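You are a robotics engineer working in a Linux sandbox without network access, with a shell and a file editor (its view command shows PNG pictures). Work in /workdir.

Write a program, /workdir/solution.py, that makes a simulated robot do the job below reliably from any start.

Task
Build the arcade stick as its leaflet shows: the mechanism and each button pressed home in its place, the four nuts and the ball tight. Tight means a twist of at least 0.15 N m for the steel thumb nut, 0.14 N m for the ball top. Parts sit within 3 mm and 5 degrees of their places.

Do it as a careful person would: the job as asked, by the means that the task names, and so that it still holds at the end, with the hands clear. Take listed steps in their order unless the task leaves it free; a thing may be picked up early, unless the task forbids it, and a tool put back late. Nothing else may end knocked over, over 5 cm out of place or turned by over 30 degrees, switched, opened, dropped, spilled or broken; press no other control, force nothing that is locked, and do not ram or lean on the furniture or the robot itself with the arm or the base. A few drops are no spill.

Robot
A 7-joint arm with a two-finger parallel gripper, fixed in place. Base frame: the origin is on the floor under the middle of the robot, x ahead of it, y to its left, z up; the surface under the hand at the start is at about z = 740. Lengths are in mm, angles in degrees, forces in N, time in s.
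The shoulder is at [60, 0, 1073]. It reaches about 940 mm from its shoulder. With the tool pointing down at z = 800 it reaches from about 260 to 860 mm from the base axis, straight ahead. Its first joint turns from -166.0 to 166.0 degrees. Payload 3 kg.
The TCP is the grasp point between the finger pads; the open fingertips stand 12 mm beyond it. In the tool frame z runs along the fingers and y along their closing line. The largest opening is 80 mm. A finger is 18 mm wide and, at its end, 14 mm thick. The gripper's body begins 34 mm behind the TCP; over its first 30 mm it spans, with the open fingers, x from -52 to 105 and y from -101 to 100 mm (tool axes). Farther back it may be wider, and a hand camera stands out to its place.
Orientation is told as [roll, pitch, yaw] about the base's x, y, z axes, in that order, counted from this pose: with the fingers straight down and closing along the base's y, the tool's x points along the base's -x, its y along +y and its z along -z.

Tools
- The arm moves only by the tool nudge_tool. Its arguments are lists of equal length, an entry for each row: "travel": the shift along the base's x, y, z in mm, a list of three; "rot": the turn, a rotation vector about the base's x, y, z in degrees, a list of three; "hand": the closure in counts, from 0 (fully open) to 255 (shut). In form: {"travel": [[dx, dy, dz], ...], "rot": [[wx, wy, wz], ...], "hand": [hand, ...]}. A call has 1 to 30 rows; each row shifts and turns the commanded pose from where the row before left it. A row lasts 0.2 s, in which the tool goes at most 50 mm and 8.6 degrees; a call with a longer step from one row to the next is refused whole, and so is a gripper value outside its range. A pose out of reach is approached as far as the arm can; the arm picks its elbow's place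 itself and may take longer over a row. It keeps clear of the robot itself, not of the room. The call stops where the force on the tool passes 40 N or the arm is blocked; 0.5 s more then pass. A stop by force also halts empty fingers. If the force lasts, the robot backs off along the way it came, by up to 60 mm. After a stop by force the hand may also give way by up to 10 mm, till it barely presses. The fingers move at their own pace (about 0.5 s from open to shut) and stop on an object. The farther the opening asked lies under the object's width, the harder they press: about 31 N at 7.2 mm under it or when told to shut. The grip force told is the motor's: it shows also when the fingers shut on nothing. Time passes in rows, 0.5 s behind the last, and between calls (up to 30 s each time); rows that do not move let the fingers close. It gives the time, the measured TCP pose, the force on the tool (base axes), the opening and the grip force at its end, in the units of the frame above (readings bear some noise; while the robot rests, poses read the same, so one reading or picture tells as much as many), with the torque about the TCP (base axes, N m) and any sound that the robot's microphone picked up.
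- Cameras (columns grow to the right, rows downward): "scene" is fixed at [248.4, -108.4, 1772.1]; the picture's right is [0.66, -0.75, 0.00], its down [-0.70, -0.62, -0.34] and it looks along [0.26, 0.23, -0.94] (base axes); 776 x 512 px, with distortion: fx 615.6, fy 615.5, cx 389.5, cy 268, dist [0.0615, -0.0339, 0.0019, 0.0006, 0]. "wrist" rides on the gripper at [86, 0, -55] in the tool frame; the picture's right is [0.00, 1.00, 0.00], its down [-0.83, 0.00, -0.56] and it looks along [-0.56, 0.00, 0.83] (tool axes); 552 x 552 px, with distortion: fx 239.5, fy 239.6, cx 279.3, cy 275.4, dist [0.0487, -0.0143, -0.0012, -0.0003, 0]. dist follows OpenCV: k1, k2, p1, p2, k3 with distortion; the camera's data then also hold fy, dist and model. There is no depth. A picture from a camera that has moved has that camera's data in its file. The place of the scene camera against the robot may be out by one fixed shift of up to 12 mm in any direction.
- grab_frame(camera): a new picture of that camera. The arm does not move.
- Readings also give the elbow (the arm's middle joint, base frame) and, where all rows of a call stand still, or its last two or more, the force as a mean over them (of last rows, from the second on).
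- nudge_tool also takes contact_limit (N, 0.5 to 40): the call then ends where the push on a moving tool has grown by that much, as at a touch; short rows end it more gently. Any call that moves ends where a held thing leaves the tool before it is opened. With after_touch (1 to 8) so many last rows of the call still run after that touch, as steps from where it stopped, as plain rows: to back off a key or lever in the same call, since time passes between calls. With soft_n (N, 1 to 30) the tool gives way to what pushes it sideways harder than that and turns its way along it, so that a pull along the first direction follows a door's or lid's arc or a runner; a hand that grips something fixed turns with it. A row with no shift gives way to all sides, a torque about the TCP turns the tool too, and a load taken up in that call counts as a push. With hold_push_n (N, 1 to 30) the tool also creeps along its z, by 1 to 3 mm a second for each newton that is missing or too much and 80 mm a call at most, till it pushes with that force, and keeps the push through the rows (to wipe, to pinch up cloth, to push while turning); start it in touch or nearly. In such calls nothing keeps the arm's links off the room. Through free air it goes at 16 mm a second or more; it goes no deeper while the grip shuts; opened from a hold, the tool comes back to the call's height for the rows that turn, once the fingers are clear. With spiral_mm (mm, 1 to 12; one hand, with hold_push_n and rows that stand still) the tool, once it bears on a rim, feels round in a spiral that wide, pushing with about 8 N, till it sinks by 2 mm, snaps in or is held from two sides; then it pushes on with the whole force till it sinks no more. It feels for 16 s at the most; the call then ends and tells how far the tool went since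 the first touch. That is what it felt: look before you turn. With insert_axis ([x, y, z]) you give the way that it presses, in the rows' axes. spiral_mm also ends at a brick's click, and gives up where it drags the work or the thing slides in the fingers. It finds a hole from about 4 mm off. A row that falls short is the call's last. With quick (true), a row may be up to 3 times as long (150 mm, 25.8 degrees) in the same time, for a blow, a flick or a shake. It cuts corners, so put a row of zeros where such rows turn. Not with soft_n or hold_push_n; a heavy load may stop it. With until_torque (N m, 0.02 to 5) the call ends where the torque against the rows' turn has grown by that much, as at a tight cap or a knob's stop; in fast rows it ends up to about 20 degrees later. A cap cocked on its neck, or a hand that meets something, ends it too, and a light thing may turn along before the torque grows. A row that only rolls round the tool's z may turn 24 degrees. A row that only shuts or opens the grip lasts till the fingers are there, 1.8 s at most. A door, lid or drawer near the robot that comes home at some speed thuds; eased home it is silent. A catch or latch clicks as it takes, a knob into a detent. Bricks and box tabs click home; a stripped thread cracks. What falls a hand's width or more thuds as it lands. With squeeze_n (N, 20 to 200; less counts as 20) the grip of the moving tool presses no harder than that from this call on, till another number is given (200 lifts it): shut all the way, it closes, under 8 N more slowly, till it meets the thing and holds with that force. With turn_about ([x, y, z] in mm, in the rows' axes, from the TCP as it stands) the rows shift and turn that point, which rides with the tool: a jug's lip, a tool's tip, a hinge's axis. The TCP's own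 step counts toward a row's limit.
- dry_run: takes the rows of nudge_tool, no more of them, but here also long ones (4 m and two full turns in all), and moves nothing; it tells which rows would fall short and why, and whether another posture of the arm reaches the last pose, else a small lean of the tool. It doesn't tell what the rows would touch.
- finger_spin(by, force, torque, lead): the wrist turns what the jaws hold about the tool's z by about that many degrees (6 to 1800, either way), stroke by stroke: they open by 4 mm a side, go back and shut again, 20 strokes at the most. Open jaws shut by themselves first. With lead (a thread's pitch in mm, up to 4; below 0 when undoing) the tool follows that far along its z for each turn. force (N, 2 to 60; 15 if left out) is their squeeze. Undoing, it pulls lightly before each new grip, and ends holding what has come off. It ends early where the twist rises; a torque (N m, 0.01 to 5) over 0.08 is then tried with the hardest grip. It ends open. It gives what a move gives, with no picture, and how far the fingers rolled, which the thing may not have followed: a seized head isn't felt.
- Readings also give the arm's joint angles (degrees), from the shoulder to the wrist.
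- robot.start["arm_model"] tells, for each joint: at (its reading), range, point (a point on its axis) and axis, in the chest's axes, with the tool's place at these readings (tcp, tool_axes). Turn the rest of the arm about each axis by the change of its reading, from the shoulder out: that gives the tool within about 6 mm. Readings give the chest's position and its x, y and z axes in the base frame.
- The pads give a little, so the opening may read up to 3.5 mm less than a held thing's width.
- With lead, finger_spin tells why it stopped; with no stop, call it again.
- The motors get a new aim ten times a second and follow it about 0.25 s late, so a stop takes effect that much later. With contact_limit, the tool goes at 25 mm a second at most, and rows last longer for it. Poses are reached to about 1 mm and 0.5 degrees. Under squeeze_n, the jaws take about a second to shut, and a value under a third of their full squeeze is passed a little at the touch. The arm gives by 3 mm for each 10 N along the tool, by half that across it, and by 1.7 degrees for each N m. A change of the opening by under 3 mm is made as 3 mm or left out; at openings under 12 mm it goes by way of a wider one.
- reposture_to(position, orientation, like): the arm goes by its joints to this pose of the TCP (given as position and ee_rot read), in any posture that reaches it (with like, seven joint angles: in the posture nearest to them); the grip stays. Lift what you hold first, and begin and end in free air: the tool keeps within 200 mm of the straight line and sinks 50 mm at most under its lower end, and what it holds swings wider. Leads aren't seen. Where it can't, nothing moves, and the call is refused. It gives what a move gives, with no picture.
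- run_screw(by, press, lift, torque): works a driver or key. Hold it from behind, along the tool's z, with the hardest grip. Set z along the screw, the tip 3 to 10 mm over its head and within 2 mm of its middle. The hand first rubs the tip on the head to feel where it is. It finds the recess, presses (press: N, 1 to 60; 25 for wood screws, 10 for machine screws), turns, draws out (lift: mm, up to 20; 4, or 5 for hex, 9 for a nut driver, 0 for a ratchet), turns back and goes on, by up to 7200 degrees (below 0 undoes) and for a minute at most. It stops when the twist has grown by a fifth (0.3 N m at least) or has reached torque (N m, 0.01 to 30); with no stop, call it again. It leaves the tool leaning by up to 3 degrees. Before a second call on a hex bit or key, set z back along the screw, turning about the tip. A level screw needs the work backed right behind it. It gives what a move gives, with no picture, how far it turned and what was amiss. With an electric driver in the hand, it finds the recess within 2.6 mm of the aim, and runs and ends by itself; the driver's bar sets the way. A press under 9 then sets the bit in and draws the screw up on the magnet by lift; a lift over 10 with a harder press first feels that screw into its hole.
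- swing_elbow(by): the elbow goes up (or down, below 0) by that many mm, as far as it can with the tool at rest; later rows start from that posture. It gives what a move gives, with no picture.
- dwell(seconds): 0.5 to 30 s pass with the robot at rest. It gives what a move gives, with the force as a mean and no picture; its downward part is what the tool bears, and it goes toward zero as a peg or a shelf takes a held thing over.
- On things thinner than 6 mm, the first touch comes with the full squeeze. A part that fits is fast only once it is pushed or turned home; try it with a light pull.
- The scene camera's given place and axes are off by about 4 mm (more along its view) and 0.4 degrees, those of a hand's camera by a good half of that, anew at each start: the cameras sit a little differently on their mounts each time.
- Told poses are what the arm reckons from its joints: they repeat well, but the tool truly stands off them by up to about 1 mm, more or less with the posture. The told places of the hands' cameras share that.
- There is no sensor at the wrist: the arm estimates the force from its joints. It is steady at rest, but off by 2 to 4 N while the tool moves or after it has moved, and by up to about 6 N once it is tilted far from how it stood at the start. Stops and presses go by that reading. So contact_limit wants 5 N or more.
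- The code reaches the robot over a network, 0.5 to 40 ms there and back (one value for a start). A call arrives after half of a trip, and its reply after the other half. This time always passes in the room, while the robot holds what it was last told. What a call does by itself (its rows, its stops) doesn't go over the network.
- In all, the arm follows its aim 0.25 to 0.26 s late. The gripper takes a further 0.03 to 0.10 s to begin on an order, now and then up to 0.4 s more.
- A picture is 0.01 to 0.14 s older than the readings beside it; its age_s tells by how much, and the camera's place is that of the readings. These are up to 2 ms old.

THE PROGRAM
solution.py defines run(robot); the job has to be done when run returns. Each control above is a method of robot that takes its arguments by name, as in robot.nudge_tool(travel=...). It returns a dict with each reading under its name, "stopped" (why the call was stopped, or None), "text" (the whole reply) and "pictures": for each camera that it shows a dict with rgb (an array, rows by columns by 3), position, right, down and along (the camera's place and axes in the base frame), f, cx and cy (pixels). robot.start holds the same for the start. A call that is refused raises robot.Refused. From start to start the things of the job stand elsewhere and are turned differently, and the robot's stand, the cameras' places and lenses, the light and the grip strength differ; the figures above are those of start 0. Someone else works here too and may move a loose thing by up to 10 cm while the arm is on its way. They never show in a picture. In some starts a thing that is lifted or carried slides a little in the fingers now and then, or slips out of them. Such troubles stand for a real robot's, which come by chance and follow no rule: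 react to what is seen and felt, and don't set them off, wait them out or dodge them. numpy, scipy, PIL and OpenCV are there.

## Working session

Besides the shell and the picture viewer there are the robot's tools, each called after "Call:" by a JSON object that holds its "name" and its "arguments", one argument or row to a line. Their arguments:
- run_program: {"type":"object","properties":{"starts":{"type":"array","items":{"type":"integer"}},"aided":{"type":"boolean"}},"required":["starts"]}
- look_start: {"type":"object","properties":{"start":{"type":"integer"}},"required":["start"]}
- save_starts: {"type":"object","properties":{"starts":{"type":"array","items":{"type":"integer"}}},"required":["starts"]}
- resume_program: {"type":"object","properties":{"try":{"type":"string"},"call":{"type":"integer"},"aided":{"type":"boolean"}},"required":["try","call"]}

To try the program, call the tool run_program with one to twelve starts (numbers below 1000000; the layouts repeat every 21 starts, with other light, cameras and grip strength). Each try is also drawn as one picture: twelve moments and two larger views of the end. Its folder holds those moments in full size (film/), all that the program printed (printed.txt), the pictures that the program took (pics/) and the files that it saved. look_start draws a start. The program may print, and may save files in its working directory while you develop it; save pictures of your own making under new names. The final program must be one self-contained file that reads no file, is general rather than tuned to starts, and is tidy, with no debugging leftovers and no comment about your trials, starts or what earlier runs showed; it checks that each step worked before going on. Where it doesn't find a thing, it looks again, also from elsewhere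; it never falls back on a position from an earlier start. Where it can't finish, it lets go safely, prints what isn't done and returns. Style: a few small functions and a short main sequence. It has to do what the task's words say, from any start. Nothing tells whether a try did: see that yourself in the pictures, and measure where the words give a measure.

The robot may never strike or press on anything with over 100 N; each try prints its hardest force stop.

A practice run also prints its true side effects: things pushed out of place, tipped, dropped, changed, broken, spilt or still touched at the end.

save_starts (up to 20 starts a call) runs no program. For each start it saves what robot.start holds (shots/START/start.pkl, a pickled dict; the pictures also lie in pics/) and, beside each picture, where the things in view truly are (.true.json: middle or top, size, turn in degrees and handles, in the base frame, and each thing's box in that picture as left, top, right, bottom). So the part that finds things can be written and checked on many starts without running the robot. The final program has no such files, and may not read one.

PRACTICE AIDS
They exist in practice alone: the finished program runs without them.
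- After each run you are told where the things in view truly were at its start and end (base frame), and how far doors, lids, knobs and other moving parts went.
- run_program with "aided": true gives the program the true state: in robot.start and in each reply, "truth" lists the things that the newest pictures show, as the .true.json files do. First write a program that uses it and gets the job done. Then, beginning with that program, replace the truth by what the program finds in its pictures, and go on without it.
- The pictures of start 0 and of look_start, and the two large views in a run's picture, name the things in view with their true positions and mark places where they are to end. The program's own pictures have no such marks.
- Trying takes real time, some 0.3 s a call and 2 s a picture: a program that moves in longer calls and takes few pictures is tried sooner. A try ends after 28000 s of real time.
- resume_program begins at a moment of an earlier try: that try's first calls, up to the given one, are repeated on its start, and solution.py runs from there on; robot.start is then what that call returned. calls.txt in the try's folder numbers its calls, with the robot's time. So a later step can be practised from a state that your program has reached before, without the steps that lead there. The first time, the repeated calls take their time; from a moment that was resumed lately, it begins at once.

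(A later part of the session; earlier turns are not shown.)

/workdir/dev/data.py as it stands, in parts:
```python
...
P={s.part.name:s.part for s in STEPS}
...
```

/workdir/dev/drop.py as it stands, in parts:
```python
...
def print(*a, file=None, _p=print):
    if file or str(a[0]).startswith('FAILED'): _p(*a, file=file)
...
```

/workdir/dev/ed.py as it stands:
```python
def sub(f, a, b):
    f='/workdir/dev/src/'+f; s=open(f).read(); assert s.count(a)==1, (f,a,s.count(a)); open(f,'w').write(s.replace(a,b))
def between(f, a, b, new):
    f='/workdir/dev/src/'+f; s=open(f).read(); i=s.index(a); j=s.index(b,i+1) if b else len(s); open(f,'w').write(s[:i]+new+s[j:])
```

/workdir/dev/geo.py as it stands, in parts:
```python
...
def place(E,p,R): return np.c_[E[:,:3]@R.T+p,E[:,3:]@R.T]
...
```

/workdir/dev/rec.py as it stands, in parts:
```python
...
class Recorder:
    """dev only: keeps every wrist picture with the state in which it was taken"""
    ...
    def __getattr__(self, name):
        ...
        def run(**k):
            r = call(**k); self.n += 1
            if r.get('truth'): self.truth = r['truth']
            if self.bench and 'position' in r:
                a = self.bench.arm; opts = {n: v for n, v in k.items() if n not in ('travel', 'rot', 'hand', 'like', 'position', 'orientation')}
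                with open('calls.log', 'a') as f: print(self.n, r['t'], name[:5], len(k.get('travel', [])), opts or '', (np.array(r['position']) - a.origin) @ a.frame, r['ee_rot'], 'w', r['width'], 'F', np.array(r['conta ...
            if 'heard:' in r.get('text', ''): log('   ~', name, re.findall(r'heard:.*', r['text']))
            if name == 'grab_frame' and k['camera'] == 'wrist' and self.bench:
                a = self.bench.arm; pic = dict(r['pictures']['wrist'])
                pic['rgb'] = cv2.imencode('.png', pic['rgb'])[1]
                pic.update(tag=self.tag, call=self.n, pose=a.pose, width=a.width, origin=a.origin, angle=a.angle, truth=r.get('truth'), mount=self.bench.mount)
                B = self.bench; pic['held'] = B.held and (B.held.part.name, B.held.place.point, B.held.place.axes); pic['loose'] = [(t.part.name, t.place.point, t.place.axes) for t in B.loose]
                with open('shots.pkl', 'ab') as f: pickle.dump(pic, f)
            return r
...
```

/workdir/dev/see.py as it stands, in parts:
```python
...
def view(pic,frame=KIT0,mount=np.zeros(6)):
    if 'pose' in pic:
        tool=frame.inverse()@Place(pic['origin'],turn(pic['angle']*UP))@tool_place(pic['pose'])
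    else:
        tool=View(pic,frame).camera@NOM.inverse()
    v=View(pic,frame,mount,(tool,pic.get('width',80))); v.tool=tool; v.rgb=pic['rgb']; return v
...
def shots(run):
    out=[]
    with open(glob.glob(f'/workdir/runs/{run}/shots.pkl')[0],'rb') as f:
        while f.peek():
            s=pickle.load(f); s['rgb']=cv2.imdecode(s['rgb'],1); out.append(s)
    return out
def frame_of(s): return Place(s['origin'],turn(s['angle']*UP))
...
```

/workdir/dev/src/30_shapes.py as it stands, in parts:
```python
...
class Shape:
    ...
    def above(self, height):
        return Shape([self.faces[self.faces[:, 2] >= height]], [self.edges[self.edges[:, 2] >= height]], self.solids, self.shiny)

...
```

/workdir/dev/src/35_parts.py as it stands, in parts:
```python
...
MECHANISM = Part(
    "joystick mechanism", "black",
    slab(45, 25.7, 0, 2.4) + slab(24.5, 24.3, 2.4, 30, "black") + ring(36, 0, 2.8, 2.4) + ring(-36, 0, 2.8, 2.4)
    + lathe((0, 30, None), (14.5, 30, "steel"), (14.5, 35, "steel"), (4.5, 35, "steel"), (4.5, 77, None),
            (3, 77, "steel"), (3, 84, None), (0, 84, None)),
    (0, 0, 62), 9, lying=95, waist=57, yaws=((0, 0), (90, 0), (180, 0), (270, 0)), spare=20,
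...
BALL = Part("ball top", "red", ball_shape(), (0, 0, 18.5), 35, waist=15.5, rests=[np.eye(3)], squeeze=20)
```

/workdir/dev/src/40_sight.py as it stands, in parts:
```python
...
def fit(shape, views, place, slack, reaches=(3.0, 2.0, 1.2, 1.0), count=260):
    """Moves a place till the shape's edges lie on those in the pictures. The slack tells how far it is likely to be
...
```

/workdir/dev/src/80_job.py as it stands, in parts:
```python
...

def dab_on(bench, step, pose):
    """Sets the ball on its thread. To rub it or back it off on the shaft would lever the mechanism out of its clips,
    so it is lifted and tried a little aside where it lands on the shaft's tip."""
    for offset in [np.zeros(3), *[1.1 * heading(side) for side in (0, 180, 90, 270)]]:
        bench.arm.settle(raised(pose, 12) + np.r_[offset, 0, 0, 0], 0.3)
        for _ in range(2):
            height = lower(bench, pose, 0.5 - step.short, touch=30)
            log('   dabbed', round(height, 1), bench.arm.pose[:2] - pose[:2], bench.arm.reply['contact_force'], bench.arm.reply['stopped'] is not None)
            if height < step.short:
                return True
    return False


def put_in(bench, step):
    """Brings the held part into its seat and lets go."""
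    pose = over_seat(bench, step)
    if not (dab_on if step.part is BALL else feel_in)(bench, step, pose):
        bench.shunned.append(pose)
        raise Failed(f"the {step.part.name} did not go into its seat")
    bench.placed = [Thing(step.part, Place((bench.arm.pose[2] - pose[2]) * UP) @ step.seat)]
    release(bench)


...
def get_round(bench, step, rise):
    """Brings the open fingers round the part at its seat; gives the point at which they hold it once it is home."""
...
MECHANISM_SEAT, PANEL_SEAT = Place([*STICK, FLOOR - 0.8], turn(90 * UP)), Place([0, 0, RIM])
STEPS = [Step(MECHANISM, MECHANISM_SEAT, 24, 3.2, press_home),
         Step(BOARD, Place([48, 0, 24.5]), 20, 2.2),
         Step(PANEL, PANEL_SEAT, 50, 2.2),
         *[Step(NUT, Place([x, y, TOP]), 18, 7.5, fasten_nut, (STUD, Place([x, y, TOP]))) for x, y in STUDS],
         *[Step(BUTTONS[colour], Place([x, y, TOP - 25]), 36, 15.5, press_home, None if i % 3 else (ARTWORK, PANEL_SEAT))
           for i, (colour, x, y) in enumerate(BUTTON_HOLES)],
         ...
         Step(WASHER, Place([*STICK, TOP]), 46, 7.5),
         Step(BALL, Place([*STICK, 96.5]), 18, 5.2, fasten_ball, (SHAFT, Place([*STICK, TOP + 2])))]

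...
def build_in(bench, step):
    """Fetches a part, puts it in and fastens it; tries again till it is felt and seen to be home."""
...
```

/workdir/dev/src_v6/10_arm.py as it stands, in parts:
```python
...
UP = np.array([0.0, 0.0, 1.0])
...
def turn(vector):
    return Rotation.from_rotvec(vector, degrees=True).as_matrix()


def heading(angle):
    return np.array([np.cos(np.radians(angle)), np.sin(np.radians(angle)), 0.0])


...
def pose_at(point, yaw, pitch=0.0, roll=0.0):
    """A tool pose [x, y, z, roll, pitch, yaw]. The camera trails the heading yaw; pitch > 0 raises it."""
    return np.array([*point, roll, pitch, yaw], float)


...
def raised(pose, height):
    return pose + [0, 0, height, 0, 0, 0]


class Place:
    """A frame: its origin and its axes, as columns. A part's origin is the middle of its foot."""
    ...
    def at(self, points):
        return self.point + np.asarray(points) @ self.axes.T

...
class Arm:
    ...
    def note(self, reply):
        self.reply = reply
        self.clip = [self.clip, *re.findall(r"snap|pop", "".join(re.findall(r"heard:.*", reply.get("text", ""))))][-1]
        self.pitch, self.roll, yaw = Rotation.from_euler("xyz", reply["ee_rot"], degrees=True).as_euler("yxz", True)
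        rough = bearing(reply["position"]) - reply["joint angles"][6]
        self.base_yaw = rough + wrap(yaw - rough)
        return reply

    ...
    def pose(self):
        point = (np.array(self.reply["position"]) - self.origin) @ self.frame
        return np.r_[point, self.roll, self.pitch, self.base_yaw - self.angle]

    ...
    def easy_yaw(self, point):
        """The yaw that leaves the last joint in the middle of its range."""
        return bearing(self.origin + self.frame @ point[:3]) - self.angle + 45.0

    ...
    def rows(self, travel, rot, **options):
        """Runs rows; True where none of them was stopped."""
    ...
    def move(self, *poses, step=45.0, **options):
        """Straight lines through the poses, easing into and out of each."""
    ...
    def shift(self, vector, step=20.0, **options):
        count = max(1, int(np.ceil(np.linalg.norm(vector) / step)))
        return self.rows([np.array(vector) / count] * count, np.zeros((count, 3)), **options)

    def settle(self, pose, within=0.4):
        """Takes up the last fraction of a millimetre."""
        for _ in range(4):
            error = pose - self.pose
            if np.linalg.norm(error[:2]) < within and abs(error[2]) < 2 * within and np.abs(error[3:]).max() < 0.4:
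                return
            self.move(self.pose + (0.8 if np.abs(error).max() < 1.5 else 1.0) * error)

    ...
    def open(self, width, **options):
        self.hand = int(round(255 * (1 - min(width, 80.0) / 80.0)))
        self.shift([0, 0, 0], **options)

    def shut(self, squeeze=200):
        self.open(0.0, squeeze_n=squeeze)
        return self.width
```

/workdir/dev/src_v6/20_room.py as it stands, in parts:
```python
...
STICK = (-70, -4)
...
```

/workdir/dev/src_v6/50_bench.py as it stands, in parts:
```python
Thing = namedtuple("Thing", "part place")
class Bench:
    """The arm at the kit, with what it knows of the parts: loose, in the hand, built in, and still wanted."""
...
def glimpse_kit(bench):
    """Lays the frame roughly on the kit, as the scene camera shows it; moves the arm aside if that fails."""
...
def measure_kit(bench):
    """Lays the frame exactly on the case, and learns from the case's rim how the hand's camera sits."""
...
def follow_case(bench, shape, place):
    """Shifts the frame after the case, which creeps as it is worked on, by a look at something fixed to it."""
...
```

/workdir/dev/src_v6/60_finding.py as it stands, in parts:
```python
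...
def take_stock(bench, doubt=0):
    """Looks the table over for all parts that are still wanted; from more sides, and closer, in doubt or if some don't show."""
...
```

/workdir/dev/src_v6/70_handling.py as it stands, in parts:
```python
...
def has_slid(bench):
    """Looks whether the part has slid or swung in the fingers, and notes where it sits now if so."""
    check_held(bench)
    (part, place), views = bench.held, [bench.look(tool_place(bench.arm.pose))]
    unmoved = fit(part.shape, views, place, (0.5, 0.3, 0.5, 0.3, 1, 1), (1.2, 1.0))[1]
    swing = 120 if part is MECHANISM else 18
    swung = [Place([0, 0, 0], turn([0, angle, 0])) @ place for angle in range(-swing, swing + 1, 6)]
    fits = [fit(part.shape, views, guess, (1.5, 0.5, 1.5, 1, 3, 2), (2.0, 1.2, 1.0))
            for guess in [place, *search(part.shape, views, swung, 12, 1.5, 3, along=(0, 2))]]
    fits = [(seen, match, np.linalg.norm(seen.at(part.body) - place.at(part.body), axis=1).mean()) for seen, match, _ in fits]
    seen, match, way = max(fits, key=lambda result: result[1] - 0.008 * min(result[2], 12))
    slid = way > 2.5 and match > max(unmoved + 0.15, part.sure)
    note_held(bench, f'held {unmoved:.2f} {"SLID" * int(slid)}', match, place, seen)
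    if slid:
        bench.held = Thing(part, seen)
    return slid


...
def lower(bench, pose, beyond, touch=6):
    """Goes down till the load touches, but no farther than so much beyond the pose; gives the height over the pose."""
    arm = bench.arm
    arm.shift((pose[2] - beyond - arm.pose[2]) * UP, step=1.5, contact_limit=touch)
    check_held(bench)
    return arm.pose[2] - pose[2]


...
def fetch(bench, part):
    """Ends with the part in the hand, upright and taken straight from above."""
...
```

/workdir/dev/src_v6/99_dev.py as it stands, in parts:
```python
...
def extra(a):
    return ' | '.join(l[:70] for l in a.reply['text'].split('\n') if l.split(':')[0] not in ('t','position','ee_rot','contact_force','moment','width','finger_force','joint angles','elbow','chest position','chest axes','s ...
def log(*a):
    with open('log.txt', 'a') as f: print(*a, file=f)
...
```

```bash
cd /workdir; cat > /tmp/e.py <<'EOF'
exec(open('/workdir/dev/ed.py').read())
between('80_job.py','def dab_on(','def put_in(','''def dab_on(bench, step, pose):
    """Sets the ball on its thread; True once it is on. To rub it on the shaft's tip would lever the mechanism out of
    its clips, so it is tried a little aside instead. Where the shaft holds it back, or the clips sound, it is on."""
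    arm = bench.arm
    for offset in [np.zeros(3), *[1.1 * heading(side) for side in (0, 180, 90, 270)]]:
        arm.settle(raised(pose, 11) + np.r_[offset, 0, 0, 0], 0.3)
        for _ in range(2):
            height = lower(bench, pose, 0.7 - step.short, touch=30)
            log('   dabbed', round(height, 1), bench.arm.pose[:2] - pose[:2], bench.arm.reply['contact_force'], bench.arm.reply['stopped'] is not None)
            if height < step.short or arm.clip == "pop":
                return True
        if not arm.shift(7 * UP, step=0.7, contact_limit=9) or arm.clip == "pop":
            log('   caught', arm.pose[2] - pose[2], bench.arm.reply['contact_force'], arm.clip)
            lower(bench, pose, -height, touch=30)
            return True
    return False


''')
sub('80_job.py','18, 5.2, fasten_ball,','18, 5.3, fasten_ball,')
sub('70_handling.py','''    swung = [Place([0, 0, 0], turn([0, angle, 0])) @ place for angle in range(-swing, swing + 1, 6)]
    fits = [fit(part.shape, views, guess, (1.5, 0.5, 1.5, 1, 3, 2), (2.0, 1.2, 1.0))
''','''    swung = [Place([0, 0, 0], turn([0, angle, 0])) @ place for angle in range(-swing, swing + 1, 6)]
    swung = [guess for guess in swung if guess.at(part.middle)[2] > min(place.at(part.middle)[2], 0) - 10]     # not into the hand
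    fits = [fit(part.shape, views, guess, (1.5, 0.5, 1.5, 1, 3, 5), (3.0, 2.0, 1.2, 1.0) if part is MECHANISM else (2.0, 1.2, 1.0))
''')
EOF
python3 /tmp/e.py
cat > /tmp/h.py <<'EOF'
exec(open('/workdir/dev/see.py').read()); exec(open('/workdir/dev/data.py').read())
class B: pass
def check_held(b): pass
def note_held(b,what,match,old,new): print(run,s['call'],b.held.part.name[:8],round(s['pose'][4]),what,round(match,2),new.at(b.held.part.middle)-old.at(b.held.part.middle),np.degrees(Rotation.from_matrix(new.axes @ old.axes.T).as_rotvec()))
for run in sys.argv[1:]:
    for s in shots(run):
        if s['held'] and 'mech' in s['held'][0]:
            b=B(); b.held=Thing(P[s['held'][0]],Place(*s['held'][1:])); b.arm=B(); b.arm.pose=s['pose']
            b.look=lambda tool: view(s,frame_of(s)@tool,s['mount']); has_slid(b)
EOF
export OMP_NUM_THREADS=1; python3 /tmp/h.py 046_start15 046_start17 046_start0 046_start1 046_start2 046_start3 046_start6 046_start7 046_start9 046_start10 046_start12 046_start13
```

```text
046_start15 54 joystick 79 held 0.00 SLID 0.75 [-11.67   0.76  -0.38] [-0.09 -5.85 -1.69]
046_start15 58 joystick 63 held 0.65  0.64 [ 1.01  0.01 -0.67] [-0.13 -0.26 -3.92]
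046_start15 64 joystick 63 held 0.67  0.69 [ 0.81 -0.39 -0.2 ] [-0.5  -1.16  0.02]
046_start15 69 joystick 2 held 0.56  0.67 [-4.51  0.03  8.15] [ 0.19 -5.23  1.05]
046_start15 102 joystick 79 held 0.59  0.73 [ 1.91 -0.06  2.47] [-0.46  2.8   0.39]
046_start15 125 joystick 0 held 0.76  0.78 [-0.4  -0.08 -0.65] [0.14 1.76 0.02]
046_start17 52 joystick 75 held 0.71  0.72 [-1.2   0.78  0.63] [-0.34 -0.23 -0.44]
046_start17 76 joystick 0 held 0.48 SLID 0.73 [-1.69  0.27 12.35] [0.41 5.02 9.04]
046_start17 90 joystick 0 held 0.48 SLID 0.79 [-4.46  0.16 11.42] [ 0.58  0.11 11.14]
046_start17 95 joystick 0 held 0.48 SLID 0.8 [-4.09 -0.33 11.3 ] [ 0.64  0.32 11.22]
046_start17 100 joystick 0 held 0.50 SLID 0.76 [-4.19 -0.32 11.62] [ 0.66  1.63 11.33]
046_start17 102 joystick -2 held 0.67 SLID 0.84 [ 0.69 -0.76 -0.99] [ 1.66 -1.39  8.69]
046_start17 126 joystick 0 held 0.77  0.79 [-0.37  0.66 -0.83] [-0.02  0.01  0.16]
046_start0 57 joystick 87 held 0.48 SLID 0.67 [-4.45  0.9   8.15] [-0.38 18.65  0.85]
046_start0 59 joystick 68 held 0.65  0.7 [-0.42 -0.8  -0.05] [0.5  0.01 1.69]
046_start0 83 joystick 0 held 0.71  0.75 [-0.36  0.9  -1.15] [-0.12  2.69  0.  ]
046_start1 51 joystick 79 held 0.71  0.74 [0.07 0.77 0.92] [-1.82  1.75 -1.89]
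046_start1 72 joystick 0 held 0.74  0.77 [-0.5  -0.52 -0.83] [ 0.01 -0.38  0.12]
046_start2 53 joystick 87 held 0.59  0.63 [-0.3   0.53  1.79] [ 0.01  1.72 -1.29]
046_start2 78 joystick 0 held 0.73  0.76 [-0.07  0.17  0.06] [ 0.08  2.84 -0.43]
046_start3 55 joystick 79 held 0.73  0.8 [-1.99  0.11  1.62] [-0.29  0.38 -0.46]
046_start3 77 joystick 0 held 0.77  0.76 [-1.09 -0.4  -0.2 ] [-0.09  1.92 -0.38]
046_start6 52 joystick 79 held 0.72  0.75 [-1.86 -0.7   1.2 ] [-0.16  0.15  0.01]
046_start6 74 joystick 0 held 0.73  0.75 [-0.72 -0.81  0.11] [0.31 1.72 0.2 ]
046_start7 55 joystick 16 held 0.59  0.87 [-1.13  0.29 -1.26] [-0.65 -0.83 -0.66]
046_start7 74 joystick 79 held 0.60 SLID 0.8 [ 4.44  0.34 -0.66] [-0.62  1.74  0.59]
046_start7 76 joystick 77 held 0.80  0.81 [ 0.15 -0.01 -0.44] [0.28 0.   0.02]
046_start7 97 joystick 0 held 0.72  0.74 [-1.04 -0.48 -0.19] [0.55 0.71 0.06]
046_start9 51 joystick 87 held 0.59  0.62 [-0.63  0.81  0.88] [-0.01  1.34 -1.92]
046_start9 72 joystick -1 held 0.71  0.77 [-0.88  0.27 -0.62] [-0.11  2.52 -0.07]
046_start10 52 joystick 87 held 0.59  0.72 [-7.63  0.17  4.5 ] [-0.01 -2.1  -0.26]
046_start10 76 joystick 0 held 0.65  0.77 [-1.22 -0.37 -2.6 ] [ 0.18  0.27 -0.63]
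046_start12 52 joystick 75 held 0.70  0.73 [-11.92  -0.25   2.96] [ 0.71 -7.03  0.85]
046_start12 76 joystick 0 held 0.75  0.75 [-0.54 -0.28 -0.23] [-0.12  1.09 -0.45]
046_start13 55 joystick 75 held 0.68  0.78 [-9.99  0.63  5.37] [ 0.47  7.   -1.55]
046_start13 81 joystick 0 held 0.74  0.75 [-0.56  0.14 -0.04] [-0.26  0.71  0.23]
```

```bash
cd /workdir; cat > /tmp/e.py <<'EOF'
exec(open('/workdir/dev/ed.py').read())
sub('70_handling.py','slid = way > 2.5 and','slid = way > (2.5 if unmoved else 15) and')
EOF
python3 /tmp/e.py
cat > dev/ballx3.py <<'EOF'


import time, traceback
class Ear(Recorder):
    sounds = ''
    def __getattr__(self, name):
        call = Recorder.__getattr__(self, name)
        def run(**k):
            r = call(**k); self.sounds += ''.join(w[0].upper() for w in re.findall(r'snap|pop', ''.join(re.findall(r'heard:.*', r.get('text', ''))))); return r
        return run
def run(robot):
    robot = Ear(robot); b = robot.bench = Bench(robot); a = b.arm; t0 = time.time()
    rng = np.random.default_rng(int(abs(sum(robot.start['position'])) * 10) + 1); step = STEPS[17]
    def mark(c): robot.sounds += c
    def out(*x): s, robot.sounds = robot.sounds, ''; log('X', *x, '[' + s + ']', a.clip, round(time.time() - t0))
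    def own(V, sign, z):
        ang = {'hold10': 240, 'hold20': 240, 'soft': 240, 'slow60': 60, 'hold120': 120}[V]; y0 = a.easy_yaw(a.pose) + sign * 120; rolled = 0; F = []
        for k in range(240 // ang):
            p = pose_at([*STICK, z - sign * k * ang / 360], y0); a.move(p); a.settle(p, 0.4); F0 = np.array(a.reply['contact_force']); a.shut(20); mark('g'); y = a.pose[5]
            if V == 'slow60': a.shift(-3 * UP, step=3.0); a.rows([-sign * ang / 360 / 30 * UP] * 30, [-sign * 2 * UP] * 30)
            else:
                n = ang // 15; opt = dict(hold10=dict(hold_push_n=10, soft_n=2), hold120=dict(hold_push_n=10, soft_n=2), hold20=dict(hold_push_n=20, soft_n=1), soft=dict(soft_n=1))[V]
                a.rows(np.zeros((n, 3)) if V != 'hold10' else [-sign * ang / 360 / n * UP] * n, [-sign * 15 * UP] * n, **opt)
            mark('r'); F.append(np.round((np.array(a.reply['contact_force']) - F0) @ a.frame)); rolled += y - a.pose[5]; pos = a.pose[:5]
            a.open(47, squeeze_n=200); mark('o')
            if a.clip == 'pop': break
        return rolled, F[-1], pos
    try:
        glimpse_kit(b); measure_kit(b); take_stock(b); build_in(b, STEPS[0]); out('ready')
        follow_case(b, MECHANISM.shape.above(30), MECHANISM_SEAT); fetch(b, BALL); put_in(b, step); out('put')
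        get_round(b, step, 4); t1 = time.time(); turned, sign = 0, 1
        while time.time() - t1 < 600 and a.clip != 'pop':
            sign = -1 if turned > 950 else 1 if turned < 500 else sign
            V = rng.choice(['hold10', 'hold20', 'soft', 'slow60', 'hold120'] + ['fs15', 'fs4', 'fs15', 'fs4'] * (sign > 0)); z = 119 - turned / 360
            if V[:2] == 'fs':
                p = pose_at([*STICK, z], a.pose[5]); a.move(p); a.settle(p, 0.4)
                r = a.note(robot.finger_spin(by=240, force=int(V[2:]), torque=0.15, lead=1.0)); mark('f'); e = extra(a); a.open(47, squeeze_n=200); mark('o')
                turned += float(re.findall(r'rolled: (-?[\d.]+)', e)[0]); out('spin', V, round(turned), e)
            else:
                rolled, F, pos = own(V, sign, z); turned += rolled; out('spin', V, round(turned), round(rolled), F, pos)
    except Exception as e:
        log('FAILED', traceback.format_exc()); print('FAILED', e)
EOF
dev/build.sh dev/rec.py dev/ballx3.py
```

```text
(no output)
```

Call:
{"name": "run_program", "arguments": {
  "starts": [0,1,2,4,5,7,9,10,12,13,14,17]
}}

```text
start 0: the program ran to its end; ended at 863 s after 468 calls; force stops 0; side effects: none; picture: runs/047_start0/film.png
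truly, at the start (base frame, mm): encoder board middle [445.0, 505.0, 769.0], turned -90.0 degrees; control panel middle [617.0, 468.0, 777.0], turned -90.0 degrees; shaft sleeve middle [378.0, 1.0, 760.0], turned 4.0 degrees; dust washer middle [470.0, -100.0, 764.0], turned -90.0 degrees; joystick mechanism middle [452.0, 335.0, 775.0], turned -67.0 degrees; ball top middle [471.0, -247.0, 767.0], turned -75.0 degrees; steel thumb nut middle [461.0, 246.0, 756.0], turned -177.0 degrees; steel thumb nut middle [463.0, 186.0, 756.0], turned 15.0 degrees; steel thumb nut middle [467.0, 115.0, 756.0], turned -125.0 degrees; steel thumb nut middle [450.0, 62.0, 756.0], turned -146.0 degrees; arcade button middle [517.0, -187.0, 768.0], turned -49.0 degrees; arcade button middle [693.0, -57.0, 768.0], turned 8.0 degrees; arcade button middle [643.0, -218.0, 770.0], turned -90.0 degrees; arcade button middle [577.0, -90.0, 770.0], turned -90.0 degrees; arcade button middle [643.0, -90.0, 770.0], turned -90.0 degrees; arcade button middle [394.0, -201.0, 768.0], turned -140.0 degrees
truly, at the end (base frame, mm): control panel middle [618.0, 468.0, 777.0], turned -90.0 degrees; shaft sleeve middle [378.0, 1.0, 760.0], turned 4.0 degrees; dust washer middle [470.0, -100.0, 764.0], turned -90.0 degrees; joystick mechanism middle [581.0, 240.0, 801.0], turned 90.0 degrees; ball top middle [581.0, 240.0, 856.0], turned -158.0 degrees; steel thumb nut middle [462.0, 246.0, 756.0], turned -177.0 degrees; steel thumb nut middle [464.0, 186.0, 756.0], turned 15.0 degrees; steel thumb nut middle [467.0, 115.0, 756.0], turned -125.0 degrees; steel thumb nut middle [450.0, 62.0, 756.0], turned -146.0 degrees; arcade button middle [517.0, -187.0, 768.0], turned -49.0 degrees; arcade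 button middle [693.0, -57.0, 768.0], turned 8.0 degrees; arcade button middle [643.0, -218.0, 770.0], turned -90.0 degrees; arcade button middle [577.0, -90.0, 770.0], turned -90.0 degrees; arcade button middle [643.0, -90.0, 770.0], turned -90.0 degrees; arcade button middle [394.0, -201.0, 768.0], turned -140.0 degrees; start button middle [643.0, -154.0, 770.0], turned -90.0 degrees
Trouble with the joystick mechanism: the joystick mechanism has slid in the fingers.

start 1: the program ran to its end; ended at 276 s after 158 calls; force stops 0; side effects: none; picture: runs/047_start1/film.png
truly, at the start (base frame, mm): encoder board middle [-7.0, 707.0, 769.0], turned -45.0 degrees; control panel middle [141.0, 803.0, 777.0], turned -45.0 degrees; shaft sleeve middle [427.0, 361.0, 771.0], turned -174.0 degrees; dust washer middle [438.0, 297.0, 764.0], turned -45.0 degrees; joystick mechanism middle [76.0, 601.0, 775.0], turned 44.0 degrees; ball top middle [385.0, 275.0, 767.0], turned -48.0 degrees; steel thumb nut middle [197.0, 536.0, 756.0], turned 90.0 degrees; steel thumb nut middle [206.0, 486.0, 756.0], turned -45.0 degrees; steel thumb nut middle [266.0, 471.0, 756.0], turned 24.0 degrees; steel thumb nut middle [286.0, 407.0, 756.0], turned -45.0 degrees; arcade button middle [552.0, 334.0, 770.0], turned -45.0 degrees; arcade button middle [631.0, 458.0, 768.0], turned -102.0 degrees; arcade button middle [644.0, 336.0, 770.0], turned -45.0 degrees; arcade button middle [507.0, 380.0, 770.0], turned -45.0 degrees; arcade button middle [554.0, 426.0, 770.0], turned -45.0 degrees; arcade button middle [257.0, 360.0, 768.0], turned 53.0 degrees
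truly, at the end (base frame, mm): encoder board middle [-7.0, 707.0, 769.0], turned -45.0 degrees; control panel middle [141.0, 803.0, 777.0], turned -45.0 degrees; shaft sleeve middle [427.0, 361.0, 771.0], turned -174.0 degrees; dust washer middle [438.0, 297.0, 764.0], turned -45.0 degrees; joystick mechanism middle [276.0, 616.0, 802.0], turned 135.0 degrees; ball top middle [276.0, 616.0, 858.0], turned 57.0 degrees; steel thumb nut middle [197.0, 536.0, 756.0], turned 90.0 degrees; steel thumb nut middle [206.0, 487.0, 756.0], turned -45.0 degrees; steel thumb nut middle [266.0, 471.0, 756.0], turned 24.0 degrees; steel thumb nut middle [286.0, 407.0, 756.0], turned -45.0 degrees; arcade button middle [552.0, 334.0, 770.0], turned -45.0 degrees; arcade button middle [631.0, 458.0, 768.0], turned -102.0 degrees; arcade button middle [644.0, 336.0, 770.0], turned -45.0 degrees; arcade button middle [507.0, 380.0, 770.0], turned -45.0 degrees; arcade button middle [554.0, 426.0, 770.0], turned -45.0 degrees; arcade button middle [257.0, 360.0, 768.0], turned 53.0 degrees

start 2: the program ran to its end; ended at 829 s after 428 calls; force stops 0; side effects: none; picture: runs/047_start2/film.png
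truly, at the start (base frame, mm): encoder board middle [495.0, 555.0, 769.0], turned -90.0 degrees; control panel middle [667.0, 518.0, 777.0], turned -90.0 degrees; shaft sleeve middle [463.0, 285.0, 771.0], turned 90.0 degrees; dust washer middle [520.0, -50.0, 764.0], turned -90.0 degrees; joystick mechanism middle [477.0, 350.0, 775.0], turned -60.0 degrees; ball top middle [755.0, -187.0, 767.0], turned 24.0 degrees; steel thumb nut middle [506.0, 282.0, 756.0], turned 177.0 degrees; steel thumb nut middle [490.0, 248.0, 756.0], turned -90.0 degrees; steel thumb nut middle [490.0, 192.0, 756.0], turned -90.0 degrees; steel thumb nut middle [522.0, 121.0, 756.0], turned -83.0 degrees; arcade button middle [627.0, -104.0, 770.0], turned -90.0 degrees; arcade button middle [764.0, 8.0, 768.0], turned 135.0 degrees; arcade button middle [693.0, -168.0, 770.0], turned -90.0 degrees; arcade button middle [591.0, -32.0, 768.0], turned 66.0 degrees; arcade button middle [693.0, -40.0, 770.0], turned -90.0 degrees; arcade button middle [442.0, 184.0, 768.0], turned -103.0 degrees
truly, at the end (base frame, mm): encoder board middle [495.0, 555.0, 769.0], turned -90.0 degrees; control panel middle [667.0, 518.0, 777.0], turned -90.0 degrees; shaft sleeve middle [463.0, 285.0, 771.0], turned 90.0 degrees; dust washer middle [520.0, -50.0, 764.0], turned -90.0 degrees; joystick mechanism middle [631.0, 291.0, 801.0], turned 91.0 degrees; ball top middle [631.0, 291.0, 856.0], turned -53.0 degrees; steel thumb nut middle [506.0, 282.0, 756.0], turned 177.0 degrees; steel thumb nut middle [490.0, 248.0, 756.0], turned -90.0 degrees; steel thumb nut middle [490.0, 192.0, 756.0], turned -90.0 degrees; steel thumb nut middle [522.0, 121.0, 756.0], turned -83.0 degrees; arcade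 button middle [627.0, -104.0, 770.0], turned -90.0 degrees; arcade button middle [764.0, 8.0, 768.0], turned 134.0 degrees; arcade button middle [693.0, -168.0, 770.0], turned -90.0 degrees; arcade button middle [591.0, -32.0, 768.0], turned 65.0 degrees; arcade button middle [693.0, -40.0, 770.0], turned -90.0 degrees; arcade button middle [442.0, 184.0, 768.0], turned -103.0 degrees

start 4: the program ran to its end; ended at 812 s after 413 calls; force stops 0; side effects: none; picture: runs/047_start4/film.png
truly, at the start (base frame, mm): encoder board middle [134.0, 707.0, 769.0], turned -45.0 degrees; control panel middle [282.0, 803.0, 777.0], turned -45.0 degrees; shaft sleeve middle [651.0, 156.0, 771.0], turned 19.0 degrees; dust washer middle [580.0, 297.0, 764.0], turned -45.0 degrees; joystick mechanism middle [166.0, 592.0, 775.0], turned -136.0 degrees; ball top middle [677.0, 245.0, 767.0], turned 26.0 degrees; steel thumb nut middle [325.0, 556.0, 756.0], turned -165.0 degrees; steel thumb nut middle [348.0, 486.0, 756.0], turned -45.0 degrees; steel thumb nut middle [380.0, 461.0, 756.0], turned 51.0 degrees; steel thumb nut middle [436.0, 423.0, 756.0], turned -123.0 degrees; arcade button middle [694.0, 334.0, 770.0], turned -45.0 degrees; arcade button middle [781.0, 442.0, 768.0], turned -148.0 degrees; arcade button middle [786.0, 336.0, 770.0], turned -45.0 degrees; arcade button middle [648.0, 380.0, 770.0], turned -45.0 degrees; arcade button middle [695.0, 426.0, 770.0], turned -45.0 degrees; arcade button middle [779.0, 165.0, 757.0], turned -146.0 degrees
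truly, at the end (base frame, mm): encoder board middle [135.0, 708.0, 769.0], turned -45.0 degrees; control panel middle [282.0, 803.0, 777.0], turned -45.0 degrees; shaft sleeve middle [651.0, 156.0, 771.0], turned 19.0 degrees; dust washer middle [580.0, 297.0, 764.0], turned -45.0 degrees; joystick mechanism middle [418.0, 617.0, 801.0], turned 135.0 degrees; ball top middle [418.0, 617.0, 856.0], turned -125.0 degrees; steel thumb nut middle [326.0, 556.0, 756.0], turned -165.0 degrees; steel thumb nut middle [348.0, 487.0, 756.0], turned -45.0 degrees; arcade button middle [694.0, 335.0, 770.0], turned -45.0 degrees; arcade button middle [782.0, 442.0, 768.0], turned -148.0 degrees; arcade button middle [786.0, 336.0, 770.0], turned -45.0 degrees; arcade button middle [649.0, 380.0, 770.0], turned -45.0 degrees; arcade button middle [695.0, 427.0, 770.0], turned -45.0 degrees; arcade button middle [779.0, 165.0, 757.0], turned -146.0 degrees; start button middle [741.0, 381.0, 770.0], turned -45.0 degrees; start button middle [611.0, 341.0, 763.0], turned 67.0 degrees

start 5: the program ran to its end; ended at 336 s after 179 calls; force stops 0; side effects: none; picture: runs/047_start5/film.png
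truly, at the start (base frame, mm): encoder board middle [64.0, 636.0, 769.0], turned -45.0 degrees; control panel middle [211.0, 732.0, 777.0], turned -45.0 degrees; shaft sleeve middle [720.0, 177.0, 760.0], turned 62.0 degrees; dust washer middle [509.0, 226.0, 764.0], turned -45.0 degrees; joystick mechanism middle [159.0, 527.0, 775.0], turned -142.0 degrees; ball top middle [600.0, 83.0, 767.0], turned -82.0 degrees; steel thumb nut middle [238.0, 455.0, 756.0], turned -45.0 degrees; steel thumb nut middle [277.0, 416.0, 756.0], turned -45.0 degrees; steel thumb nut middle [317.0, 376.0, 756.0], turned -45.0 degrees; steel thumb nut middle [356.0, 337.0, 756.0], turned -45.0 degrees; arcade button middle [580.0, 233.0, 766.0], turned 119.0 degrees; arcade button middle [443.0, 629.0, 768.0], turned 143.0 degrees; arcade button middle [715.0, 265.0, 770.0], turned -45.0 degrees; arcade button middle [578.0, 309.0, 770.0], turned -45.0 degrees; arcade button middle [624.0, 356.0, 770.0], turned -45.0 degrees; arcade button middle [451.0, 313.0, 768.0], turned -169.0 degrees
truly, at the end (base frame, mm): encoder board middle [64.0, 636.0, 769.0], turned -45.0 degrees; control panel middle [211.0, 732.0, 777.0], turned -45.0 degrees; shaft sleeve middle [720.0, 177.0, 760.0], turned 62.0 degrees; dust washer middle [509.0, 226.0, 764.0], turned -45.0 degrees; joystick mechanism middle [347.0, 546.0, 802.0], turned 135.0 degrees; ball top middle [347.0, 546.0, 857.0], turned -35.0 degrees; steel thumb nut middle [238.0, 455.0, 756.0], turned -45.0 degrees; steel thumb nut middle [277.0, 416.0, 756.0], turned -45.0 degrees; steel thumb nut middle [317.0, 376.0, 756.0], turned -45.0 degrees; steel thumb nut middle [356.0, 337.0, 756.0], turned -45.0 degrees; arcade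 button middle [580.0, 233.0, 766.0], turned 119.0 degrees; arcade button middle [443.0, 629.0, 768.0], turned 143.0 degrees; arcade button middle [715.0, 265.0, 770.0], turned -45.0 degrees; arcade button middle [578.0, 309.0, 770.0], turned -45.0 degrees; arcade button middle [624.0, 356.0, 770.0], turned -45.0 degrees; arcade button middle [451.0, 313.0, 768.0], turned -169.0 degrees

start 7: the program ran to its end; ended at 684 s after 373 calls; force stops 0; side effects: none; picture: runs/047_start7/film.png
truly, at the start (base frame, mm): encoder board middle [64.0, 636.0, 769.0], turned -45.0 degrees; control panel middle [211.0, 732.0, 777.0], turned -45.0 degrees; shaft sleeve middle [475.0, 204.0, 771.0], turned 58.0 degrees; dust washer middle [509.0, 226.0, 764.0], turned -45.0 degrees; joystick mechanism middle [165.0, 501.0, 775.0], turned 120.0 degrees; ball top middle [725.0, 207.0, 767.0], turned -50.0 degrees; steel thumb nut middle [244.0, 483.0, 756.0], turned -131.0 degrees; steel thumb nut middle [277.0, 416.0, 756.0], turned -45.0 degrees; steel thumb nut middle [317.0, 376.0, 756.0], turned -45.0 degrees; steel thumb nut middle [371.0, 366.0, 756.0], turned 43.0 degrees; arcade button middle [589.0, 220.0, 768.0], turned 19.0 degrees; arcade button middle [586.0, 449.0, 768.0], turned -43.0 degrees; arcade button middle [715.0, 265.0, 770.0], turned -45.0 degrees; arcade button middle [578.0, 309.0, 770.0], turned -45.0 degrees; arcade button middle [624.0, 356.0, 770.0], turned -45.0 degrees; arcade button middle [589.0, 98.0, 768.0], turned 109.0 degrees
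truly, at the end (base frame, mm): encoder board middle [64.0, 637.0, 769.0], turned -45.0 degrees; control panel middle [212.0, 732.0, 777.0], turned -45.0 degrees; shaft sleeve middle [475.0, 204.0, 771.0], turned 58.0 degrees; dust washer middle [509.0, 226.0, 764.0], turned -45.0 degrees; joystick mechanism middle [347.0, 545.0, 801.0], turned 135.0 degrees; ball top middle [347.0, 545.0, 855.0], turned -123.0 degrees; steel thumb nut middle [244.0, 483.0, 756.0], turned -131.0 degrees; steel thumb nut middle [277.0, 416.0, 756.0], turned -45.0 degrees; steel thumb nut middle [317.0, 376.0, 756.0], turned -45.0 degrees; steel thumb nut middle [371.0, 366.0, 756.0], turned 43.0 degrees; arcade button middle [715.0, 265.0, 770.0], turned -45.0 degrees; arcade button middle [589.0, 98.0, 768.0], turned 109.0 degrees; start button middle [668.0, 219.0, 770.0], turned -45.0 degrees; plywood housing middle [399.0, 499.0, 782.0], turned -45.0 degrees; arcade stick kit board middle [378.0, 477.0, 757.0], turned -45.0 degrees; arcade stick leaflet middle [587.0, 686.0, 873.0], turned -45.0 degrees

start 9: the program ran to its end; ended at 1025 s after 518 calls; force stops 0; side effects: none; picture: runs/047_start9/film.png
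truly, at the start (base frame, mm): encoder board middle [28.0, 672.0, 769.0], turned -45.0 degrees; control panel middle [176.0, 767.0, 777.0], turned -45.0 degrees; shaft sleeve middle [594.0, 180.0, 771.0], turned 63.0 degrees; dust washer middle [474.0, 262.0, 764.0], turned -45.0 degrees; joystick mechanism middle [132.0, 612.0, 775.0], turned 40.0 degrees; ball top middle [484.0, 190.0, 767.0], turned 126.0 degrees; steel thumb nut middle [202.0, 532.0, 756.0], turned 35.0 degrees; steel thumb nut middle [274.0, 443.0, 756.0], turned -52.0 degrees; steel thumb nut middle [349.0, 363.0, 756.0], turned -49.0 degrees; steel thumb nut middle [332.0, 404.0, 756.0], turned 84.0 degrees; arcade button middle [588.0, 299.0, 770.0], turned -45.0 degrees; arcade button middle [395.0, 679.0, 768.0], turned 40.0 degrees; arcade button middle [680.0, 301.0, 770.0], turned -45.0 degrees; arcade button middle [537.0, 273.0, 768.0], turned -66.0 degrees; arcade button middle [589.0, 391.0, 770.0], turned -45.0 degrees; arcade button middle [477.0, 351.0, 768.0], turned 169.0 degrees
truly, at the end (base frame, mm): encoder board middle [28.0, 673.0, 769.0], turned -45.0 degrees; control panel middle [176.0, 768.0, 777.0], turned -45.0 degrees; dust washer middle [474.0, 262.0, 764.0], turned -45.0 degrees; joystick mechanism middle [311.0, 581.0, 801.0], turned -45.0 degrees; ball top middle [311.0, 581.0, 855.0], turned 119.0 degrees; steel thumb nut middle [202.0, 532.0, 756.0], turned 35.0 degrees; steel thumb nut middle [275.0, 443.0, 756.0], turned -52.0 degrees; steel thumb nut middle [349.0, 364.0, 756.0], turned -49.0 degrees; steel thumb nut middle [333.0, 405.0, 756.0], turned 84.0 degrees; arcade button middle [395.0, 680.0, 768.0], turned 40.0 degrees; plywood housing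 middle [364.0, 535.0, 782.0], turned -45.0 degrees; arcade stick kit board middle [343.0, 513.0, 757.0], turned -45.0 degrees; arcade stick leaflet middle [538.0, 727.0, 873.0], turned -46.0 degrees
Trouble with the joystick mechanism: something lies where the part was to be set down.
Trouble with the joystick mechanism: something lies where the part was to be set down.

start 10: the program ran to its end; ended at 600 s after 315 calls; force stops 0; side effects: none; picture: runs/047_start10/film.png
truly, at the start (base frame, mm): encoder board middle [545.0, 455.0, 769.0], turned -90.0 degrees; control panel middle [717.0, 418.0, 777.0], turned -90.0 degrees; shaft sleeve middle [602.0, -229.0, 771.0], turned -117.0 degrees; dust washer middle [570.0, -150.0, 764.0], turned -90.0 degrees; joystick mechanism middle [504.0, 346.0, 775.0], turned 106.0 degrees; ball top middle [516.0, -302.0, 767.0], turned 147.0 degrees; steel thumb nut middle [540.0, 204.0, 756.0], turned -90.0 degrees; steel thumb nut middle [538.0, 134.0, 756.0], turned -177.0 degrees; steel thumb nut middle [572.0, 96.0, 756.0], turned 124.0 degrees; steel thumb nut middle [549.0, 44.0, 756.0], turned 178.0 degrees; arcade button middle [677.0, -204.0, 770.0], turned -90.0 degrees; arcade button middle [808.0, -109.0, 768.0], turned 49.0 degrees; arcade button middle [743.0, -268.0, 770.0], turned -90.0 degrees; arcade button middle [677.0, -140.0, 770.0], turned -90.0 degrees; arcade button middle [743.0, -140.0, 770.0], turned -90.0 degrees; arcade button middle [624.0, -80.0, 768.0], turned 105.0 degrees
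truly, at the end (base frame, mm): encoder board middle [545.0, 455.0, 769.0], turned -90.0 degrees; control panel middle [717.0, 418.0, 777.0], turned -90.0 degrees; shaft sleeve middle [602.0, -229.0, 771.0], turned -117.0 degrees; dust washer middle [570.0, -150.0, 764.0], turned -90.0 degrees; joystick mechanism middle [681.0, 190.0, 801.0], turned 89.0 degrees; ball top middle [681.0, 190.0, 855.0], turned -43.0 degrees; steel thumb nut middle [540.0, 204.0, 756.0], turned -90.0 degrees; steel thumb nut middle [538.0, 134.0, 756.0], turned -177.0 degrees; arcade button middle [677.0, -204.0, 770.0], turned -90.0 degrees; arcade button middle [808.0, -109.0, 768.0], turned 49.0 degrees; arcade button middle [743.0, -268.0, 770.0], turned -90.0 degrees; arcade button middle [677.0, -140.0, 770.0], turned -90.0 degrees; arcade button middle [743.0, -140.0, 770.0], turned -90.0 degrees; arcade button middle [624.0, -80.0, 768.0], turned 105.0 degrees; start button middle [628.0, -168.0, 763.0], turned 43.0 degrees; start button middle [677.0, -268.0, 770.0], turned -90.0 degrees

start 12: the program ran to its end; ended at 900 s after 460 calls; force stops 0; side effects: none; picture: runs/047_start12/film.png
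truly, at the start (base frame, mm): encoder board middle [64.0, 636.0, 769.0], turned -45.0 degrees; control panel middle [211.0, 732.0, 777.0], turned -45.0 degrees; shaft sleeve middle [206.0, 419.0, 771.0], turned 168.0 degrees; dust washer middle [509.0, 226.0, 764.0], turned -45.0 degrees; joystick mechanism middle [156.0, 475.0, 775.0], turned -60.0 degrees; ball top middle [528.0, 96.0, 767.0], turned 9.0 degrees; steel thumb nut middle [238.0, 455.0, 756.0], turned -45.0 degrees; steel thumb nut middle [308.0, 426.0, 756.0], turned 35.0 degrees; steel thumb nut middle [317.0, 376.0, 756.0], turned -45.0 degrees; steel thumb nut middle [398.0, 334.0, 756.0], turned 93.0 degrees; arcade button middle [623.0, 264.0, 770.0], turned -45.0 degrees; arcade button middle [639.0, 405.0, 768.0], turned 141.0 degrees; arcade button middle [715.0, 265.0, 770.0], turned -45.0 degrees; arcade button middle [578.0, 309.0, 770.0], turned -45.0 degrees; arcade button middle [548.0, 261.0, 768.0], turned -27.0 degrees; arcade button middle [783.0, 304.0, 768.0], turned -100.0 degrees
truly, at the end (base frame, mm): encoder board middle [64.0, 637.0, 769.0], turned -45.0 degrees; control panel middle [212.0, 732.0, 777.0], turned -45.0 degrees; shaft sleeve middle [206.0, 420.0, 771.0], turned 168.0 degrees; dust washer middle [509.0, 227.0, 764.0], turned -45.0 degrees; joystick mechanism middle [347.0, 546.0, 801.0], turned 135.0 degrees; ball top middle [347.0, 546.0, 856.0], turned -65.0 degrees; steel thumb nut middle [238.0, 456.0, 756.0], turned -45.0 degrees; steel thumb nut middle [309.0, 426.0, 756.0], turned 35.0 degrees; steel thumb nut middle [317.0, 377.0, 756.0], turned -45.0 degrees; steel thumb nut middle [398.0, 335.0, 756.0], turned 93.0 degrees; arcade button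 middle [623.0, 264.0, 770.0], turned -45.0 degrees; arcade button middle [715.0, 266.0, 770.0], turned -45.0 degrees; arcade button middle [578.0, 309.0, 770.0], turned -45.0 degrees; arcade button middle [548.0, 261.0, 768.0], turned -27.0 degrees; start button middle [670.0, 311.0, 770.0], turned -45.0 degrees; start button middle [646.0, 182.0, 763.0], turned -16.0 degrees

start 13: the program ran to its end; ended at 447 s after 237 calls; force stops 0; side effects: none; picture: runs/047_start13/film.png
truly, at the start (base frame, mm): encoder board middle [445.0, 505.0, 769.0], turned -90.0 degrees; control panel middle [617.0, 468.0, 777.0], turned -90.0 degrees; shaft sleeve middle [398.0, 230.0, 771.0], turned 138.0 degrees; dust washer middle [470.0, -100.0, 764.0], turned -90.0 degrees; joystick mechanism middle [401.0, 345.0, 775.0], turned -112.0 degrees; ball top middle [415.0, -206.0, 767.0], turned 106.0 degrees; steel thumb nut middle [440.0, 254.0, 756.0], turned -90.0 degrees; steel thumb nut middle [440.0, 217.0, 756.0], turned 124.0 degrees; steel thumb nut middle [463.0, 160.0, 756.0], turned 4.0 degrees; steel thumb nut middle [440.0, 86.0, 756.0], turned -90.0 degrees; arcade button middle [525.0, -189.0, 768.0], turned 177.0 degrees; arcade button middle [715.0, 21.0, 768.0], turned -43.0 degrees; arcade button middle [643.0, -218.0, 770.0], turned -90.0 degrees; arcade button middle [577.0, -90.0, 770.0], turned -90.0 degrees; arcade button middle [643.0, -90.0, 770.0], turned -90.0 degrees; arcade button middle [394.0, -126.0, 768.0], turned -22.0 degrees
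truly, at the end (base frame, mm): encoder board middle [445.0, 505.0, 769.0], turned -90.0 degrees; control panel middle [617.0, 468.0, 777.0], turned -90.0 degrees; shaft sleeve middle [398.0, 230.0, 771.0], turned 138.0 degrees; dust washer middle [470.0, -100.0, 764.0], turned -90.0 degrees; joystick mechanism middle [581.0, 240.0, 801.0], turned 90.0 degrees; ball top middle [581.0, 240.0, 855.0], turned -24.0 degrees; steel thumb nut middle [440.0, 254.0, 756.0], turned -90.0 degrees; steel thumb nut middle [440.0, 217.0, 756.0], turned 124.0 degrees; steel thumb nut middle [463.0, 160.0, 756.0], turned 4.0 degrees; steel thumb nut middle [440.0, 86.0, 756.0], turned -90.0 degrees; arcade button middle [525.0, -189.0, 768.0], turned 177.0 degrees; arcade button middle [715.0, 21.0, 768.0], turned -43.0 degrees; arcade button middle [643.0, -218.0, 770.0], turned -90.0 degrees; arcade button middle [577.0, -90.0, 770.0], turned -90.0 degrees; arcade button middle [643.0, -90.0, 770.0], turned -90.0 degrees; arcade button middle [394.0, -126.0, 768.0], turned -22.0 degrees

start 14: the program ran to its end; ended at 287 s after 167 calls; force stops 0; side effects: none; picture: runs/047_start14/film.png
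truly, at the start (base frame, mm): encoder board middle [64.0, 707.0, 769.0], turned -45.0 degrees; control panel middle [211.0, 803.0, 777.0], turned -45.0 degrees; shaft sleeve middle [695.0, 226.0, 760.0], turned -141.0 degrees; dust washer middle [509.0, 297.0, 764.0], turned -45.0 degrees; joystick mechanism middle [183.0, 570.0, 775.0], turned -111.0 degrees; ball top middle [527.0, 183.0, 767.0], turned -20.0 degrees; steel thumb nut middle [238.0, 526.0, 756.0], turned -45.0 degrees; steel thumb nut middle [301.0, 508.0, 756.0], turned 74.0 degrees; steel thumb nut middle [333.0, 473.0, 756.0], turned 46.0 degrees; steel thumb nut middle [377.0, 415.0, 756.0], turned 46.0 degrees; arcade button middle [623.0, 334.0, 770.0], turned -45.0 degrees; arcade button middle [594.0, 552.0, 768.0], turned -89.0 degrees; arcade button middle [588.0, 289.0, 768.0], turned -122.0 degrees; arcade button middle [578.0, 380.0, 770.0], turned -45.0 degrees; arcade button middle [624.0, 426.0, 770.0], turned -45.0 degrees; arcade button middle [375.0, 332.0, 768.0], turned -1.0 degrees
truly, at the end (base frame, mm): encoder board middle [64.0, 707.0, 769.0], turned -45.0 degrees; control panel middle [211.0, 803.0, 777.0], turned -45.0 degrees; shaft sleeve middle [695.0, 226.0, 760.0], turned -141.0 degrees; dust washer middle [509.0, 297.0, 764.0], turned -45.0 degrees; joystick mechanism middle [347.0, 616.0, 802.0], turned 135.0 degrees; ball top middle [347.0, 616.0, 857.0], turned -94.0 degrees; steel thumb nut middle [238.0, 526.0, 756.0], turned -45.0 degrees; steel thumb nut middle [301.0, 508.0, 756.0], turned 74.0 degrees; steel thumb nut middle [333.0, 473.0, 756.0], turned 46.0 degrees; steel thumb nut middle [377.0, 415.0, 756.0], turned 46.0 degrees; arcade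 button middle [623.0, 334.0, 770.0], turned -45.0 degrees; arcade button middle [594.0, 552.0, 768.0], turned -89.0 degrees; arcade button middle [588.0, 289.0, 768.0], turned -122.0 degrees; arcade button middle [578.0, 380.0, 770.0], turned -45.0 degrees; arcade button middle [624.0, 426.0, 770.0], turned -45.0 degrees; arcade button middle [375.0, 332.0, 768.0], turned -1.0 degrees

start 17: the program ran to its end; ended at 597 s after 322 calls; force stops 0; side effects: none; picture: runs/047_start17/film.png
truly, at the start (base frame, mm): encoder board middle [99.0, 672.0, 769.0], turned -45.0 degrees; control panel middle [247.0, 767.0, 777.0], turned -45.0 degrees; shaft sleeve middle [453.0, 235.0, 771.0], turned -40.0 degrees; dust washer middle [544.0, 262.0, 764.0], turned -45.0 degrees; joystick mechanism middle [207.0, 533.0, 775.0], turned -59.0 degrees; ball top middle [431.0, 273.0, 767.0], turned -59.0 degrees; steel thumb nut middle [273.0, 491.0, 756.0], turned -45.0 degrees; steel thumb nut middle [368.0, 448.0, 756.0], turned -42.0 degrees; steel thumb nut middle [379.0, 390.0, 756.0], turned 143.0 degrees; steel thumb nut middle [432.0, 374.0, 756.0], turned -180.0 degrees; arcade button middle [605.0, 282.0, 768.0], turned -51.0 degrees; arcade button middle [485.0, 672.0, 768.0], turned -62.0 degrees; arcade button middle [750.0, 301.0, 770.0], turned -45.0 degrees; arcade button middle [645.0, 239.0, 768.0], turned 145.0 degrees; arcade button middle [660.0, 391.0, 770.0], turned -45.0 degrees; arcade button middle [761.0, 145.0, 757.0], turned -150.0 degrees
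truly, at the end (base frame, mm): encoder board middle [99.0, 672.0, 769.0], turned -45.0 degrees; control panel middle [247.0, 767.0, 777.0], turned -45.0 degrees; shaft sleeve middle [453.0, 236.0, 771.0], turned -40.0 degrees; dust washer middle [545.0, 262.0, 764.0], turned -45.0 degrees; joystick mechanism middle [382.0, 581.0, 801.0], turned 135.0 degrees; ball top middle [382.0, 581.0, 856.0], turned 77.0 degrees; steel thumb nut middle [273.0, 491.0, 756.0], turned -45.0 degrees; steel thumb nut middle [369.0, 448.0, 756.0], turned -42.0 degrees; steel thumb nut middle [379.0, 391.0, 756.0], turned 143.0 degrees; steel thumb nut middle [432.0, 374.0, 756.0], turned -180.0 degrees; arcade button middle [605.0, 282.0, 768.0], turned -51.0 degrees; arcade button middle [485.0, 672.0, 768.0], turned -62.0 degrees; arcade button middle [645.0, 239.0, 768.0], turned 145.0 degrees; plywood housing middle [435.0, 534.0, 782.0], turned -45.0 degrees; arcade stick kit board middle [414.0, 513.0, 757.0], turned -45.0 degrees; arcade stick leaflet middle [612.0, 735.0, 873.0], turned -45.0 degrees
```

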